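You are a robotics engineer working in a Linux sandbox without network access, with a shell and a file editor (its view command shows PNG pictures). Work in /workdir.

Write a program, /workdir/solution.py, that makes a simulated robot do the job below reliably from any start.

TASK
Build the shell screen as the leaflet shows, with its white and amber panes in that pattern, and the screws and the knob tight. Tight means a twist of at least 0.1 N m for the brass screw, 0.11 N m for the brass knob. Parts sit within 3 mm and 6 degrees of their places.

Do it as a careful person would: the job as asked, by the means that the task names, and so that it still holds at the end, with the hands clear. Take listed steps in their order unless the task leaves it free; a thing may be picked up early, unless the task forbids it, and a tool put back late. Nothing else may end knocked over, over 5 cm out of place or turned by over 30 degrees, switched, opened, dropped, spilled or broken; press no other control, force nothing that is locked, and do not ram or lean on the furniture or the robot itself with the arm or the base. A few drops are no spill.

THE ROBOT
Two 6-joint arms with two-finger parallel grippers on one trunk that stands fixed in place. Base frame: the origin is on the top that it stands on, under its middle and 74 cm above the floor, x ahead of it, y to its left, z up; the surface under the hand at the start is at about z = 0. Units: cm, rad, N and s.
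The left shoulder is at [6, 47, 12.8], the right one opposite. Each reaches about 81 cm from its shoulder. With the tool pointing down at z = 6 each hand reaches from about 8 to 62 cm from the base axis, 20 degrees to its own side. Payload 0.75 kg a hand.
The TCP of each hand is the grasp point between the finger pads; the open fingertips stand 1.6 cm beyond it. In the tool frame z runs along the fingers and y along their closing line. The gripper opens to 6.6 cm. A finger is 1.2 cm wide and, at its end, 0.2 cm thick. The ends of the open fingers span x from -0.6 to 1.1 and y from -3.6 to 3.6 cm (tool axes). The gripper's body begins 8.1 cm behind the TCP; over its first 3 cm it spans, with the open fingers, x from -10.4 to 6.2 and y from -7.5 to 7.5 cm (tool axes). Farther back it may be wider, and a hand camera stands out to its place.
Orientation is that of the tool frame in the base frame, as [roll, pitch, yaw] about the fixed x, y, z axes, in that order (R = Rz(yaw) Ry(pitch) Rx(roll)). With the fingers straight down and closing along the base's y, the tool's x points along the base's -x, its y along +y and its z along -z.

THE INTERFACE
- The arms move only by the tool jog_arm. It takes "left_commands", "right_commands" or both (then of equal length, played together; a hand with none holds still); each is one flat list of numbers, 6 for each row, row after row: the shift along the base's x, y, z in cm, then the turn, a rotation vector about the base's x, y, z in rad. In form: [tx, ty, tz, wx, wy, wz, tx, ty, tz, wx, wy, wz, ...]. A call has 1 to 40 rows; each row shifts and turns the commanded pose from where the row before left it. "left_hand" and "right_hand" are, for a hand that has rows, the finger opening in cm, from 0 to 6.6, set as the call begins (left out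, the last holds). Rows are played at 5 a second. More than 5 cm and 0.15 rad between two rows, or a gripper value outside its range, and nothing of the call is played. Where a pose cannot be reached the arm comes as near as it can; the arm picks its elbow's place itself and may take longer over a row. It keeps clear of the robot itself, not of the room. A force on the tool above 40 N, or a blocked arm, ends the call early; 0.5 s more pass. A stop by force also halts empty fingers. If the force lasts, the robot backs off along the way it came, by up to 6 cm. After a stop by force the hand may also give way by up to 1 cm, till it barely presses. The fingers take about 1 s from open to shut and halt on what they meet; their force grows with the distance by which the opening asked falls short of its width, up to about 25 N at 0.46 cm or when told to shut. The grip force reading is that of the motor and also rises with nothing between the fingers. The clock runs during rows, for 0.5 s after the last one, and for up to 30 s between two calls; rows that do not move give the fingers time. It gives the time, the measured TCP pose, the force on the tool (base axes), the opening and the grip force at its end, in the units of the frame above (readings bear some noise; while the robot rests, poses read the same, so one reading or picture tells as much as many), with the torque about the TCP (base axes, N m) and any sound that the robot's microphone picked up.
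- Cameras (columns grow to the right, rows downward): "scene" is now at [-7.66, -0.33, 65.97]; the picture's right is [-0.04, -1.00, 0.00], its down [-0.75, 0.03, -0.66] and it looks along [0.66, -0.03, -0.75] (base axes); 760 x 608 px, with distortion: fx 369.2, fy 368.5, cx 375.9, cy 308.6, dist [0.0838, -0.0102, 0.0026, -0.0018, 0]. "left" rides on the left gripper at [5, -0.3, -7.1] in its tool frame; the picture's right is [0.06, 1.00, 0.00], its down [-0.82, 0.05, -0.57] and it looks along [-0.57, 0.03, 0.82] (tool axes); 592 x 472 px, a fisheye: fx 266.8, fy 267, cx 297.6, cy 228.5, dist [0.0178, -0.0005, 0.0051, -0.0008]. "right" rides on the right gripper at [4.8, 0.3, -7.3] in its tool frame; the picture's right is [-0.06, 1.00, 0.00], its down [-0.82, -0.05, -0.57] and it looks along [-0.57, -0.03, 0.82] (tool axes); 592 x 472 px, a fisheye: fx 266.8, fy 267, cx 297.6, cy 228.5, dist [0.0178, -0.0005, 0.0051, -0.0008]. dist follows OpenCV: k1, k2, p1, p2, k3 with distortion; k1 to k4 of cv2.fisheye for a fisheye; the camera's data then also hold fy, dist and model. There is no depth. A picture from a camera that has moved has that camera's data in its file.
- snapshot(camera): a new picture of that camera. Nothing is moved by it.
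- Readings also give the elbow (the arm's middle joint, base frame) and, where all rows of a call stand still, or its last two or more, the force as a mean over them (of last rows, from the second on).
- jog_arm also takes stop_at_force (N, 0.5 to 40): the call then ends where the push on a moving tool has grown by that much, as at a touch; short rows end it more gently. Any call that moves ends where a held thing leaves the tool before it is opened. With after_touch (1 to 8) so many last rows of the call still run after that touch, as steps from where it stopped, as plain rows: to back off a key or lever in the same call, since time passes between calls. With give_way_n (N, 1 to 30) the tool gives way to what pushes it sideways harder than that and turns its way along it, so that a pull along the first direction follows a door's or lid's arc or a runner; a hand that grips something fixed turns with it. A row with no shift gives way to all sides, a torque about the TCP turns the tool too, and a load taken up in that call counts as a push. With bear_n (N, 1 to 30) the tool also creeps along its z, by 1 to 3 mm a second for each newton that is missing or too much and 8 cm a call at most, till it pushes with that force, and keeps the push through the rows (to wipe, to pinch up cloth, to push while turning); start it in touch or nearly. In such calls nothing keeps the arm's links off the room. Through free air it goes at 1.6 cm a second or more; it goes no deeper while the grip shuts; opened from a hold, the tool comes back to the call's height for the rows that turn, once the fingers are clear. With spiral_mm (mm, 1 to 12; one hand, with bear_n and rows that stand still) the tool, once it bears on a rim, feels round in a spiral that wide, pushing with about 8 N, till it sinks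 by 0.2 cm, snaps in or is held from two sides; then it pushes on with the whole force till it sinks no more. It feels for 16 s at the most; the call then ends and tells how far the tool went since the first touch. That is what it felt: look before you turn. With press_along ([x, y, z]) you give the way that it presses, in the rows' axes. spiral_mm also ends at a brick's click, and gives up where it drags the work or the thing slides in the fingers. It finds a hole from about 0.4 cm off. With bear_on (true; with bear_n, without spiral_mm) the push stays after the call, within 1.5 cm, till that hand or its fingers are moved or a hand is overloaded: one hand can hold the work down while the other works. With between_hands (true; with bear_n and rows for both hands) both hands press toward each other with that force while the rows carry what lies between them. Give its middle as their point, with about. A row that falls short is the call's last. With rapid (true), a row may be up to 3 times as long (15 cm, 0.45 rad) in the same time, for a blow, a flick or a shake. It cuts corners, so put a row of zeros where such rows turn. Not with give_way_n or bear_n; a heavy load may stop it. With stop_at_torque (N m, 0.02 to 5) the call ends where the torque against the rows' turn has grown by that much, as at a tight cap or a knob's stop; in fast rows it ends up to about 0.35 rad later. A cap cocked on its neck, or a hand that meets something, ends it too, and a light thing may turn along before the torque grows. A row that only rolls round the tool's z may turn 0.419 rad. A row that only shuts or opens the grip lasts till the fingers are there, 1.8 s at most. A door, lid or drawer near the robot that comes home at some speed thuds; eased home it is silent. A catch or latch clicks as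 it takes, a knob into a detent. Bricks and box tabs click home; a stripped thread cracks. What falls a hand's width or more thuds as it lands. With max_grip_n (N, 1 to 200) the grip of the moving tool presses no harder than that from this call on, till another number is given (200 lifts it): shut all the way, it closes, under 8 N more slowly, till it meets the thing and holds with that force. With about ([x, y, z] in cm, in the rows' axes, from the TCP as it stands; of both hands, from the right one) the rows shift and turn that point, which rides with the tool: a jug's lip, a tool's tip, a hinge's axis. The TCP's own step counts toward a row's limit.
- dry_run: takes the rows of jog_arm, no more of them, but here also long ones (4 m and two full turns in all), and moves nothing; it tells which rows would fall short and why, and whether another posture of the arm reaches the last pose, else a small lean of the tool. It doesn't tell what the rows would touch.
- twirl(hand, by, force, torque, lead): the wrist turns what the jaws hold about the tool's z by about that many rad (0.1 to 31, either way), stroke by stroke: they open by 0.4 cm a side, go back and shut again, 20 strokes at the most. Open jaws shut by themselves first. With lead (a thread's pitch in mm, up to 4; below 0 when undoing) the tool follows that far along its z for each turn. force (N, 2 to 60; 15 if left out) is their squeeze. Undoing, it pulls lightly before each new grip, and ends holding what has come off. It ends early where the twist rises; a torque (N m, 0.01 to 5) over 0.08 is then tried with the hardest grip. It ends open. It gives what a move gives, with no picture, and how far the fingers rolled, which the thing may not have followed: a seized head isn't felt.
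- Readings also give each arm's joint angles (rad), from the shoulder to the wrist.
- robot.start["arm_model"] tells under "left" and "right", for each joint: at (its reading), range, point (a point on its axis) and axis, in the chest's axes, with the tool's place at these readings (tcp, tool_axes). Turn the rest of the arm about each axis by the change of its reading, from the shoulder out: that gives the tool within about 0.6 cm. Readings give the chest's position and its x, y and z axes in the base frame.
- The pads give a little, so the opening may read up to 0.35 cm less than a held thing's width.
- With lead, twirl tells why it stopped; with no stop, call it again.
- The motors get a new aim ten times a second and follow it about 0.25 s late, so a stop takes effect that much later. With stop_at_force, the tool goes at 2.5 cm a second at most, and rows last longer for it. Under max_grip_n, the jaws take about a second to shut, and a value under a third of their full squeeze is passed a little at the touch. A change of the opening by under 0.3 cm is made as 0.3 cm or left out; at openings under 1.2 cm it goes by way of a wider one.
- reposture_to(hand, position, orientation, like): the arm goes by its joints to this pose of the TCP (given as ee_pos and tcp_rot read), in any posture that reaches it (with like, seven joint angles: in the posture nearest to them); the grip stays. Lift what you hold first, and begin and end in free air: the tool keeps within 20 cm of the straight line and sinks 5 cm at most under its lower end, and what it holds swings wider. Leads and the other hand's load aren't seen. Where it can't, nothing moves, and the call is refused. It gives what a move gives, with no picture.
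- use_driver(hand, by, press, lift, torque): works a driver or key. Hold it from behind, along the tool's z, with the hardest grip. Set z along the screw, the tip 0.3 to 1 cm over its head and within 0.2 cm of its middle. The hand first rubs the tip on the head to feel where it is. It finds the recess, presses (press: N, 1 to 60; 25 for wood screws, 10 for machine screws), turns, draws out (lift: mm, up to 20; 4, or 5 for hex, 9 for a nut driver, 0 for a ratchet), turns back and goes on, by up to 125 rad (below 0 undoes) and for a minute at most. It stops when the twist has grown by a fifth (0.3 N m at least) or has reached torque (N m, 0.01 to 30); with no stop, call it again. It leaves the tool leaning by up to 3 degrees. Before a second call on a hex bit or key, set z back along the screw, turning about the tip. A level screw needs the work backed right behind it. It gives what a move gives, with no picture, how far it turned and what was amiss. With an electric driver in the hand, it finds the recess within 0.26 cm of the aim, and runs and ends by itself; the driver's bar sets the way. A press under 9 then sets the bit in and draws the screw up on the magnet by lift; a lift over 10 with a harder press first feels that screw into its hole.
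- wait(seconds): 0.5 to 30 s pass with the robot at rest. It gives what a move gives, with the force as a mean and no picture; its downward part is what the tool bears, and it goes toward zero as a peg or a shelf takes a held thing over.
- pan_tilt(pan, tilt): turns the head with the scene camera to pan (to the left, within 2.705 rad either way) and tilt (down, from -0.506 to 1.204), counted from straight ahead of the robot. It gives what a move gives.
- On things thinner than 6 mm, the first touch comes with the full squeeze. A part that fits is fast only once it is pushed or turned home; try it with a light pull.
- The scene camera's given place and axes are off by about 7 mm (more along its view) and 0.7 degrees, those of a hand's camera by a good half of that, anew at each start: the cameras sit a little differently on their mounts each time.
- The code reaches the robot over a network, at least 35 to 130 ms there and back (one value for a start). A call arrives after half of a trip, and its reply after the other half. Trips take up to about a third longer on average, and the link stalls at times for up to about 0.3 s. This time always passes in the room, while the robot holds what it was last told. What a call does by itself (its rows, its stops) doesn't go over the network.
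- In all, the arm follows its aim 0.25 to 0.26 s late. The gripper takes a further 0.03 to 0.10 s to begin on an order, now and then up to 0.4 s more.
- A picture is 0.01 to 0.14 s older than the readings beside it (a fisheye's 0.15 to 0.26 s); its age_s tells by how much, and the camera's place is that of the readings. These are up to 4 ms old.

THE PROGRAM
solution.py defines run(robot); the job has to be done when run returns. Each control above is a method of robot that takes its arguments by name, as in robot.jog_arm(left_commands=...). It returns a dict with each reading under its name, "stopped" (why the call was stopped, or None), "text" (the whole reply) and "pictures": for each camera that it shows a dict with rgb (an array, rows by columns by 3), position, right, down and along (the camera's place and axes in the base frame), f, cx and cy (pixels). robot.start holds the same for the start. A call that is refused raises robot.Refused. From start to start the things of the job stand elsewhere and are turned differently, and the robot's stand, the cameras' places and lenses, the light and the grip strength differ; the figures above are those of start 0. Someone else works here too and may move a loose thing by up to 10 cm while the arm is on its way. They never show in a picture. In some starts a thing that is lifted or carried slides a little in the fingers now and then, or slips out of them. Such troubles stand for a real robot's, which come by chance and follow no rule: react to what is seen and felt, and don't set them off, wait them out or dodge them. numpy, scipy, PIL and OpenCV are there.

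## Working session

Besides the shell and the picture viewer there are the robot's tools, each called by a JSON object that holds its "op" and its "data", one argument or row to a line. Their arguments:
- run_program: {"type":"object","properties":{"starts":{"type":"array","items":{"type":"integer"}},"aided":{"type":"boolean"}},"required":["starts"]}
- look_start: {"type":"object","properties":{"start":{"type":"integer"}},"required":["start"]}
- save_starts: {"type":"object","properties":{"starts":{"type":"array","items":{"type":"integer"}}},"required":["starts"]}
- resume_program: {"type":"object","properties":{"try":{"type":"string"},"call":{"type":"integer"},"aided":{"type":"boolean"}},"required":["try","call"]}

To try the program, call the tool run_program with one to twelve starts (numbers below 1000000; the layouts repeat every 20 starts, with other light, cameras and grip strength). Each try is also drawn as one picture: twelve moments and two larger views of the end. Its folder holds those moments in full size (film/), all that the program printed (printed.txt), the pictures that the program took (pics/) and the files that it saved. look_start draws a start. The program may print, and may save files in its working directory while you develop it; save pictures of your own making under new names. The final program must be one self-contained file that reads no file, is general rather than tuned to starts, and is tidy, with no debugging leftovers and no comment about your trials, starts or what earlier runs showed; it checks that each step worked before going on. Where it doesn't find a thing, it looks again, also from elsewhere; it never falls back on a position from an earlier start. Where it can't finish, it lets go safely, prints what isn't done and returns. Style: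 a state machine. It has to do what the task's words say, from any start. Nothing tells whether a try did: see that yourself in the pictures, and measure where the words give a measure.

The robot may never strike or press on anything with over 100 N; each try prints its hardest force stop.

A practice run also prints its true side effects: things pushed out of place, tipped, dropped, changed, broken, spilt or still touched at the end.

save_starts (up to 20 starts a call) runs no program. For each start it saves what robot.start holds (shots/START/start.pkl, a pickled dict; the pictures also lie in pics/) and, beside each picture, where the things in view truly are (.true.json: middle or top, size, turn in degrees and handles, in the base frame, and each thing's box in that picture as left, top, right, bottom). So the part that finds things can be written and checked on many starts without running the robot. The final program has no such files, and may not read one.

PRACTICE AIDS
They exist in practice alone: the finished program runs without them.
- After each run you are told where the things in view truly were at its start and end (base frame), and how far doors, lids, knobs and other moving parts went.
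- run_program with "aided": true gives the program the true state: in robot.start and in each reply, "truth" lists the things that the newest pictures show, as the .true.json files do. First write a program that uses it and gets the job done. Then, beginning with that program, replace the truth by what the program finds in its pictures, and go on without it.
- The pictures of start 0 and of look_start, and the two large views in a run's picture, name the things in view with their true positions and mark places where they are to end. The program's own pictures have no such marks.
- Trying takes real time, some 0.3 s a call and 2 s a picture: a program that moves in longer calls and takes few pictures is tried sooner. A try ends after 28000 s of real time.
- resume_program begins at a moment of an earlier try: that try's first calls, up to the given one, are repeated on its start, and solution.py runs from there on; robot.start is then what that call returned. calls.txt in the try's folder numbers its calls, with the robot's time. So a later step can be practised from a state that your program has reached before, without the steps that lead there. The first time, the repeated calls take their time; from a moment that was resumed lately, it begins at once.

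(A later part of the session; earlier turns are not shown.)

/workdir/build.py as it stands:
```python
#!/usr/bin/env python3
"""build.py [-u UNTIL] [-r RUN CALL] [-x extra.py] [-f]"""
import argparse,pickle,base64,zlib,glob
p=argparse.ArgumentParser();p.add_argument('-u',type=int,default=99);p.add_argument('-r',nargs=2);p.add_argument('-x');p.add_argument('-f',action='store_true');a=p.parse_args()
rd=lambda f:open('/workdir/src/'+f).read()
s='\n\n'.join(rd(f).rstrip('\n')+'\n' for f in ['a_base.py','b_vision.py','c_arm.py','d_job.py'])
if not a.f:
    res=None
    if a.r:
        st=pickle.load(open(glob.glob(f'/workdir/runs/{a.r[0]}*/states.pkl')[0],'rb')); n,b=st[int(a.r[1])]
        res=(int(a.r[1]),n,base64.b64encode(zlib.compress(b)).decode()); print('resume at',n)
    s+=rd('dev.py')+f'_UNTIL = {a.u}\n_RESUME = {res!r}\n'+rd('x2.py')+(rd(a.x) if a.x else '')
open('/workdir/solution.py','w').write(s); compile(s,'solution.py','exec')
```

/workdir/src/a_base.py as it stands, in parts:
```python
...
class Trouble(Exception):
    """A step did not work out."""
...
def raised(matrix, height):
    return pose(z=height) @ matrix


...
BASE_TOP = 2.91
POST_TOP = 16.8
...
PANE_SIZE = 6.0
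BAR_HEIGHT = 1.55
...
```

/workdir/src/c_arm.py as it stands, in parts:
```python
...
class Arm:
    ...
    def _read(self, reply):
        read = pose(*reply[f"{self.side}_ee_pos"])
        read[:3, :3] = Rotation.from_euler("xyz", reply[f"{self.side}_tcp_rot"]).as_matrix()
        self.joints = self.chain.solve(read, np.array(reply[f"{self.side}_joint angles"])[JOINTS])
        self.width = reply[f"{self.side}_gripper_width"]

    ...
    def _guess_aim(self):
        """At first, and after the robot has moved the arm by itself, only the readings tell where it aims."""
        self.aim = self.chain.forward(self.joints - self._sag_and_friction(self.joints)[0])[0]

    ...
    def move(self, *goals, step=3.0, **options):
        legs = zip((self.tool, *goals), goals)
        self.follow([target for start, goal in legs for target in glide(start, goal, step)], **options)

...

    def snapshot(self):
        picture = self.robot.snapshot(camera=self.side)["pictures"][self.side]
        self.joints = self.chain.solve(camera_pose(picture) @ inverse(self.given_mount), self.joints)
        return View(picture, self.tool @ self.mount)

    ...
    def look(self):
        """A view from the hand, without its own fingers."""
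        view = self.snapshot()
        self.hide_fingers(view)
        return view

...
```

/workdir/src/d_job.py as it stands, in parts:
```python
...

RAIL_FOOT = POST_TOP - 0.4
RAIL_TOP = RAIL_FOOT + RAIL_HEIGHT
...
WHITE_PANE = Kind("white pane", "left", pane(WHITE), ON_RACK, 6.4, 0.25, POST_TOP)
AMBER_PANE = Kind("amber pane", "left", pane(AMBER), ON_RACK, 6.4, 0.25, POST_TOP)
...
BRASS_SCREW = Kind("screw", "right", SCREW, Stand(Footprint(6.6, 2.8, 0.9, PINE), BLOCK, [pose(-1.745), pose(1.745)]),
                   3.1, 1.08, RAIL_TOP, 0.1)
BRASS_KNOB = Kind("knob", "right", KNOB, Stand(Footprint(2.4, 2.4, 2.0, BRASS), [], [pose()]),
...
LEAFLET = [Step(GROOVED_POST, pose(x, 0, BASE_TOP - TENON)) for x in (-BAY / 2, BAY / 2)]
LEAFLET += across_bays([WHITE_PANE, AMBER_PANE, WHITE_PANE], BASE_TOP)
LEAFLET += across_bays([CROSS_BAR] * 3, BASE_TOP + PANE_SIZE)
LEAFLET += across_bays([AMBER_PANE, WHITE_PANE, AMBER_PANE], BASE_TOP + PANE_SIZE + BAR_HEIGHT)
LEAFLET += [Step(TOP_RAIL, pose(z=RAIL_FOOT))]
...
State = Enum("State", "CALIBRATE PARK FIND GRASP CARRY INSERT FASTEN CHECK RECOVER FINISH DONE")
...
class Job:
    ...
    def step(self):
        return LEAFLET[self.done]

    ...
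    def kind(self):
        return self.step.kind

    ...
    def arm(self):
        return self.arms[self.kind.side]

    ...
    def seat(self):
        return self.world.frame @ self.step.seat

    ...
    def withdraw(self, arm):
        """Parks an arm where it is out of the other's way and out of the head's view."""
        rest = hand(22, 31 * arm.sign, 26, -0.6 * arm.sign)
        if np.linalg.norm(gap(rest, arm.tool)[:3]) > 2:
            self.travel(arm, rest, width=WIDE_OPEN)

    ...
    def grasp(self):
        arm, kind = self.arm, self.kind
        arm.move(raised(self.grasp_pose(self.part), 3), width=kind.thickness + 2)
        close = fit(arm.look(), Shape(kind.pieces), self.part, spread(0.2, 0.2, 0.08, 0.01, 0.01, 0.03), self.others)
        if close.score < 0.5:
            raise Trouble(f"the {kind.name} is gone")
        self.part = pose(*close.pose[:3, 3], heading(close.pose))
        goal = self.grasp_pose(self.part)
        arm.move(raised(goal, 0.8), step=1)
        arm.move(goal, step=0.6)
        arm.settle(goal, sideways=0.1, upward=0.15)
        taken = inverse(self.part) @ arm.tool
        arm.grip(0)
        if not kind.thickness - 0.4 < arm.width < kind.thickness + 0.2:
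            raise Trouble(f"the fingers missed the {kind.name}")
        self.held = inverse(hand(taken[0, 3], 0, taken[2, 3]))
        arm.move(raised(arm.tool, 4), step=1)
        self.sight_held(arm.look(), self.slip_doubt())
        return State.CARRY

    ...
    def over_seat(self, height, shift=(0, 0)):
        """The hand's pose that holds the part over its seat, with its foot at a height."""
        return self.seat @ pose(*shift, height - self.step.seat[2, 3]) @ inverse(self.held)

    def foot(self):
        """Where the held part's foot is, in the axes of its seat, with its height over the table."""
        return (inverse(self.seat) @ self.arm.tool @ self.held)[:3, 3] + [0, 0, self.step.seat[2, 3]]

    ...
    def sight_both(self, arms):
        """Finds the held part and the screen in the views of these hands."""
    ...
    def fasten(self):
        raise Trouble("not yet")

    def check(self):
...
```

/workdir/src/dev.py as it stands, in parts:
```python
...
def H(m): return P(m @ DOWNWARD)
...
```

```bash
cd /workdir && python3 - <<'E'
p='src/d_job.py'; s=open(p).read()
s=s.replace("RAIL_FOOT = POST_TOP - 0.4","RAIL_FOOT = 16.15")
s=s.replace("WHITE_PANE, AMBER_PANE, WHITE_PANE], BASE_TOP)","WHITE_PANE, AMBER_PANE, WHITE_PANE], 2.93)").replace("BASE_TOP + PANE_SIZE)","8.98)").replace("BASE_TOP + PANE_SIZE + BAR_HEIGHT)","10.55)")
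s=s.replace("3.1, 1.08, RAIL_TOP, 0.1)","3.15, 1.08, RAIL_TOP, 0.1)")
s=s.replace('''        raise Trouble("not yet")
''','''        arm, kind = self.arm, self.kind
        arm.move(self.over_seat(self.step.seat[2, 3] + 0.1), step=0.4, touching=True)
        self.sight_both([arm, self.helper])
        self.withdraw(self.helper)
        for _ in range(2):
            arm.twirl(by=20, torque=2 * kind.twist, lead=1.0)
            print(H(arm.tool), self.foot())
            arm.look()
            if "no stop" not in self.robot.last["text"]:
                break
        arm.move(raised(arm.tool, 4), step=1.5)
        return State.CHECK
''')
open(p,'w').write(s)
p='src/c_arm.py'; s=open(p).read()
s=s.replace('''    def snapshot(self):''','''    def twirl(self, **options):
        reply = self.robot.twirl(hand=self.side, **options)
        self._read(reply)
        self._guess_aim()
        return reply

    def snapshot(self):''')
open(p,'w').write(s)
E
./build.py -u 13 -r 020 573
```

```text
resume at check
```

{"op": "resume_program", "data": {
  "try": "020_start0",
  "call": 573,
  "aided": true
}}

```text
start 0: the program ran to its end; ended at 1154 s after 36 calls; force stops 0; side effects: none; picture: runs/021_start0/film.png
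truly, at the start (base frame, cm): screen frame middle [34.3, 2.7, 8.4], turned -4.0 degrees; white pane middle [24.2, 33.4, 3.4], turned -100.0 degrees; amber pane middle [36.1, 31.3, 3.4], turned -100.0 degrees; white pane middle [28.2, 32.7, 3.4], turned -100.0 degrees; amber pane middle [40.0, 30.6, 3.4], turned -100.0 degrees; white pane middle [32.1, 32.0, 3.4], turned -100.0 degrees; amber pane middle [43.9, 29.9, 3.4], turned -100.0 degrees; grooved post middle [26.2, 21.9, 8.3], turned -100.0 degrees; grooved post middle [38.0, 19.8, 8.3], turned -100.0 degrees; cross bar middle [35.1, -28.7, 1.2], turned -94.0 degrees; cross bar middle [30.3, -28.1, 1.2], turned -103.0 degrees; cross bar middle [25.6, -27.4, 1.2], turned -96.0 degrees; top rail middle [34.0, -21.7, 1.9], turned -8.0 degrees; brass screw middle [41.7, -35.8, 1.4], turned -98.0 degrees; brass screw middle [41.3, -39.3, 1.4], turned -98.0 degrees; brass knob middle [42.0, -29.6, 1.8], turned -98.0 degrees
truly, at the end (base frame, cm): screen frame middle [24.0, -2.3, 8.4], turned -11.0 degrees; white pane middle [17.5, -1.0, 6.0], turned -11.0 degrees; amber pane middle [24.0, -2.3, 6.0], turned -11.0 degrees; white pane middle [30.6, -3.6, 6.0], turned -11.0 degrees; amber pane middle [17.5, -1.0, 13.6], turned -11.0 degrees; white pane middle [24.0, -2.3, 13.6], turned -11.0 degrees; amber pane middle [30.5, -3.6, 13.6], turned -11.0 degrees; grooved post middle [20.7, -1.7, 8.9], turned -12.0 degrees; grooved post middle [27.3, -3.0, 8.9], turned -11.0 degrees; cross bar middle [30.6, -3.6, 9.8], turned 169.0 degrees; cross bar middle [17.5, -1.0, 9.8], turned 169.0 degrees; cross bar middle [24.0, -2.3, 9.8], turned 169.0 degrees; top rail middle [24.0, -2.3, 17.6], turned -11.0 degrees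; brass screw middle [13.9, -1.0, 18.2], turned -172.0 degrees; brass screw middle [41.2, -39.3, 1.4], turned -98.0 degrees; brass knob middle [42.0, -29.7, 1.8], turned -98.0 degrees
,-0.1,-11.2) moved [-0.02 0.03 -0.01|0.0 -0.1 0.0] sd [0.02 0.02 0.03|0.0 0.1 0.1]
   #598 fit SCREW score 0.89 at (13.69,0.01,17.45|-0.8,0.9,-11.6) moved [-0.02 -0.01 -0.01|-0.1 0.5 -0.0] sd [0.08 0.03 0.09|0.8 1.6 0.6]
   seen right [ 0.02  0.09 17.48] [-0.79  0.96 -0.36]
   #599 fit 34 score 0.88 at (24.05,-2.16,-0.01|-0.0,0.0,-11.2) moved [0.01 -0.01 0.01|-0.0 0.0 -0.0] sd [0.01 0.01 0.01|0.1 0.1 0.1]
   #599 fit SCREW score 0.00 at (13.71,0.01,17.45|-0.8,0.9,-11.6) moved [0.00 -0.00 -0.00|-0.0 0.0 0.0] sd [0.08 0.04 0.12|0.8 1.6 0.6]
   seen left [ 0.02  0.09 17.47] [-0.78  0.95 -0.35]
== #599 t=1075 FASTEN step 12 screw frame (24.05,-2.15,-0.02|-0.0,-0.0,-11.2)
   #600 right -> (13.66,-0.05,19.54|-0.0,0.4,-11.2) err [0.05 0.03 1.10|1.6 0.0 0.1] F [0.4, 1.9, 9.2] w 0.97 T
   #601 fit 34 score 0.81 at (24.09,-2.17,-0.03|-0.0,-0.1,-11.3) moved [0.04 -0.02 -0.01|0.0 -0.1 -0.0] sd [0.02 0.02 0.03|0.0 0.1 0.1]
   #601 fit SCREW score 0.89 at (13.70,0.03,17.44|1.6,0.6,-11.0) moved [-0.01 -0.01 -0.01|0.0 0.3 -0.0] sd [0.08 0.03 0.09|0.7 1.6 0.6]
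   seen right [ 0.01  0.14 17.46] [1.59 0.64 0.21]
   #602 fit 34 score 0.88 at (24.04,-2.15,-0.03|-0.0,0.0,-11.3) moved [-0.00 0.02 -0.00|0.0 0.0 -0.0] sd [0.01 0.01 0.01|0.1 0.1 0.1]
   #602 fit SCREW score 0.00 at (13.70,0.04,17.44|1.6,0.6,-11.0) moved [0.00 -0.00 0.00|-0.0 0.0 -0.0] sd [0.08 0.04 0.12|0.7 1.6 0.6]
   seen left [ 0.01  0.13 17.46] [1.6  0.63 0.22]
   #603 left -> (22.00,31.00,26.00|0.0,-0.0,-34.4) err [-0.07 0.08 -0.20|-0.1 0.1 0.6] F [1.5, 0.2, -1.3] w 6.57 
   #604 twirl STOP the grip shut on nothing fingers rolled: 1.047 / strokes: 1 / stopped: the grip shut on nothing
(14.01,0.16,21.36|-0.6,-0.1,-94.4) [ 0.23  0.26 18.18]
   #606 right -> (14.12,0.11,25.34|-0.6,-0.1,-94.5) err [-0.18 -0.19 0.19|-0.4 0.1 0.3] F [-2.1, -12.9, -8.1] w 0.0 
== #606 t=1143 CHECK step 12 screw frame (24.05,-2.17,-0.02|-0.0,-0.0,-11.3)
   #607 right -> (22.00,-31.00,26.00|0.0,-0.0,34.4) err [0.10 0.09 -0.11|0.4 -1.1 -0.0] F [3.2, 3.8, 3.2] w 6.57 
   #608 left -> (20.56,14.85,25.24|0.0,-37.3,-101.3) err [-0.09 0.08 -0.06|0.3 -0.3 -0.0] F [-3.1, 0.5, -4.0] w 6.57 
   #609 fit 34 score 0.87 at (24.07,-2.15,-0.02|-0.0,-0.0,-11.3) moved [0.02 0.03 0.00|-0.0 0.0 0.0] sd [0.01 0.02 0.02|0.1 0.1 0.1]
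   #609 fit SCREW score 0.39 at (13.69,-0.07,16.25|-0.0,-0.1,-11.3) moved [-0.01 -0.00 0.01|0.0 -0.0 -0.0] sd [0.09 0.05 0.07|0.6 1.1 0.6]
CHECK screw 0.3854230714255366 [-0.01 -0.    0.01  0.   -0.   -0.  ]
calls 609 real 541
```

```bash
cd /workdir; cut -c1-400 runs/021*/printed.txt | sed 's/ sd \[.*//' | grep -v " fit [0-9]* score 0.[6789]" | head -150
```

```text
== #573 t=1031 CHECK step 11 top rail frame (24.00,-2.17,-0.01|-0.0,0.0,-11.2)
   #574 right -> (22.00,-31.00,26.00|0.0,-0.0,34.4) err [0.13 0.07 0.14|-0.1 -0.4 -0.2] F [3.6, 2.1, 2.4] w 6.55 
   #575 left -> (27.11,13.54,25.13|-0.0,-37.3,-101.1) err [-0.02 0.11 -0.13|0.3 -0.3 -0.0] F [-3.8, 1.2, -4.5] w 6.57 
   #576 fit RAIL score 0.85 at (24.03,-2.15,16.13|-0.3,0.2,-11.2) moved [0.00 0.01 -0.00|-0.2 0.2 -0.1]
CHECK top rail 0.8540725379289312 [ 0.    0.01 -0.   -0.    0.   -0.  ]
== #576 t=1038 PARK step 12 screw frame (24.01,-2.16,-0.01|-0.0,0.0,-11.2)
== #576 t=1038 FIND step 12 screw frame (24.01,-2.16,-0.01|-0.0,0.0,-11.2)
   #578 right -> (41.84,-35.79,9.55|0.0,-0.0,17.4) err [0.04 -0.16 -0.07|-0.0 -0.3 -0.2] F [1.7, 0.2, -0.4] w 4.05 
   #579 fit SCREW score 0.94 at (41.81,-35.67,0.40|0.0,0.0,17.4) moved [0.00 0.12 0.00|0.0 0.0 0.0]
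== #579 t=1044 GRASP step 12 screw frame (24.01,-2.16,-0.01|-0.0,0.0,-11.2)
   #580 right -> (41.81,-35.67,6.55|0.0,-0.0,17.6) err [0.07 0.18 0.16|0.0 -0.1 0.1] F [3.7, 1.4, -0.3] w 3.07 
   #581 fit SCREW score 0.94 at (41.83,-35.70,0.40|-0.0,0.0,17.6) moved [0.01 -0.04 0.00|-0.0 0.0 0.0]
   #582 right -> (41.83,-35.70,4.35|-0.0,-0.0,17.6) err [-0.00 0.02 0.07|-0.2 -0.2 0.1] F [0.5, 0.8, 0.3] w 3.07 
   #583 right -> (41.83,-35.70,3.55|-0.0,-0.0,17.6) err [0.08 -0.01 -0.06|-0.1 -0.2 0.1] F [0.3, 1.2, -0.1] w 3.07 
   #585 right -> (41.90,-35.71,7.49|-0.1,-0.2,17.7) err [0.04 0.01 -0.44|-0.1 0.3 0.2] F [4.5, 2.5, -1.1] w 0.97 
   #586 fit SCREW score 0.98 at (41.94,-35.73,3.90|-0.1,-1.2,17.8) moved [0.11 -0.00 -0.04|-0.0 -1.4 0.0]
== #586 t=1055 CARRY step 12 screw frame (24.01,-2.16,-0.01|-0.0,0.0,-11.2)
   #587 left -> (20.52,14.85,23.81|-0.0,-37.3,-101.2) err [-0.00 -0.26 0.29|-0.6 -0.8 -0.0] F [0.6, -2.4, 1.7] w 6.57 
   #588 right -> (13.68,-0.11,22.56|-0.0,1.4,-11.2) err [-0.10 0.01 0.24|0.8 0.1 0.1] F [2.1, 9.5, 6.1] w 0.97 
   #589 fit SCREW score 0.84 at (13.54,-0.08,19.68|0.8,0.7,-11.2) moved [-0.00 -0.01 -0.02|-0.0 0.4 0.0]
   seen right [-0.13 -0.02 19.69] [ 0.81  0.71 -0.03]
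   #590 fit SCREW score 0.16 at (13.56,-0.07,19.69|0.8,0.7,-11.2) moved [-0.00 -0.00 0.01|0.0 -0.0 -0.0]
   seen left [-0.13 -0.03 19.69] [ 0.82  0.69 -0.01]
== #590 t=1064 INSERT step 12 screw frame (24.07,-2.14,-0.02|-0.0,0.0,-11.2)
   #591 right -> (13.71,-0.07,21.47|-0.0,0.9,-11.2) err [-0.20 -0.07 -0.05|0.0 0.1 -0.0] F [-0.3, -0.3, -1.4] w 0.97 
   lined up 3 [ 0.02 -0.09 18.37]
   #595 fit SCREW score 0.84 at (13.69,-0.18,18.35|0.2,0.4,-11.5) moved [0.02 -0.00 -0.02|0.1 0.1 -0.0]
   seen right [ 0.03 -0.07 18.37] [ 0.2   0.42 -0.33]
   #596 fit SCREW score 0.19 at (13.70,-0.17,18.36|0.2,0.4,-11.5) moved [-0.01 0.00 0.01|0.0 -0.0 0.0]
   seen left [ 0.03 -0.08 18.37] [ 0.21  0.41 -0.33]
   lined up 0 [ 0.03 -0.08 18.37]
   dipped [ 0.    0.14 17.48] [0.1, 0.1, -0.5]
   #598 fit SCREW score 0.89 at (13.69,0.01,17.45|-0.8,0.9,-11.6) moved [-0.02 -0.01 -0.01|-0.1 0.5 -0.0]
   seen right [ 0.02  0.09 17.48] [-0.79  0.96 -0.36]
   #599 fit SCREW score 0.00 at (13.71,0.01,17.45|-0.8,0.9,-11.6) moved [0.00 -0.00 -0.00|-0.0 0.0 0.0]
   seen left [ 0.02  0.09 17.47] [-0.78  0.95 -0.35]
== #599 t=1075 FASTEN step 12 screw frame (24.05,-2.15,-0.02|-0.0,-0.0,-11.2)
   #600 right -> (13.66,-0.05,19.54|-0.0,0.4,-11.2) err [0.05 0.03 1.10|1.6 0.0 0.1] F [0.4, 1.9, 9.2] w 0.97 T
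   #601 fit SCREW score 0.89 at (13.70,0.03,17.44|1.6,0.6,-11.0) moved [-0.01 -0.01 -0.01|0.0 0.3 -0.0]
   seen right [ 0.01  0.14 17.46] [1.59 0.64 0.21]
   #602 fit SCREW score 0.00 at (13.70,0.04,17.44|1.6,0.6,-11.0) moved [0.00 -0.00 0.00|-0.0 0.0 -0.0]
   seen left [ 0.01  0.13 17.46] [1.6  0.63 0.22]
   #603 left -> (22.00,31.00,26.00|0.0,-0.0,-34.4) err [-0.07 0.08 -0.20|-0.1 0.1 0.6] F [1.5, 0.2, -1.3] w 6.57 
   #604 twirl STOP the grip shut on nothing fingers rolled: 1.047 / strokes: 1 / stopped: the grip shut on nothing
(14.01,0.16,21.36|-0.6,-0.1,-94.4) [ 0.23  0.26 18.18]
   #606 right -> (14.12,0.11,25.34|-0.6,-0.1,-94.5) err [-0.18 -0.19 0.19|-0.4 0.1 0.3] F [-2.1, -12.9, -8.1] w 0.0 
== #606 t=1143 CHECK step 12 screw frame (24.05,-2.17,-0.02|-0.0,-0.0,-11.3)
   #607 right -> (22.00,-31.00,26.00|0.0,-0.0,34.4) err [0.10 0.09 -0.11|0.4 -1.1 -0.0] F [3.2, 3.8, 3.2] w 6.57 
   #608 left -> (20.56,14.85,25.24|0.0,-37.3,-101.3) err [-0.09 0.08 -0.06|0.3 -0.3 -0.0] F [-3.1, 0.5, -4.0] w 6.57 
   #609 fit SCREW score 0.39 at (13.69,-0.07,16.25|-0.0,-0.1,-11.3) moved [-0.01 -0.00 0.01|0.0 -0.0 -0.0]
CHECK screw 0.3854230714255366 [-0.01 -0.    0.01  0.   -0.   -0.  ]
calls 609 real 541
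```

```bash
cd /workdir && ls && wc -l src/* && cat build.py
```

```text
build.py
pics
runs
shots
solution.py
src
start0
tmp
  217 src/a_base.py
  257 src/b_vision.py
  302 src/c_arm.py
  393 src/d_job.py
   54 src/dev.py
   25 src/t_search.py
   24 src/t_tow.py
   38 src/x1.py
   49 src/x2.py
   17 src/x3.py
 1376 total
#!/usr/bin/env python3
"""build.py [-u UNTIL] [-r RUN CALL] [-x extra.py] [-f]"""
import argparse,pickle,base64,zlib,glob
p=argparse.ArgumentParser();p.add_argument('-u',type=int,default=99);p.add_argument('-r',nargs=2);p.add_argument('-x');p.add_argument('-f',action='store_true');a=p.parse_args()
rd=lambda f:open('/workdir/src/'+f).read()
s='\n\n'.join(rd(f).rstrip('\n')+'\n' for f in ['a_base.py','b_vision.py','c_arm.py','d_job.py'])
if not a.f:
    res=None
    if a.r:
        st=pickle.load(open(glob.glob(f'/workdir/runs/{a.r[0]}*/states.pkl')[0],'rb')); n,b=st[int(a.r[1])]
        res=(int(a.r[1]),n,base64.b64encode(zlib.compress(b)).decode()); print('resume at',n)
    s+=rd('dev.py')+f'_UNTIL = {a.u}\n_RESUME = {res!r}\n'+rd('x2.py')+(rd(a.x) if a.x else '')
open('/workdir/solution.py','w').write(s); compile(s,'solution.py','exec')
```

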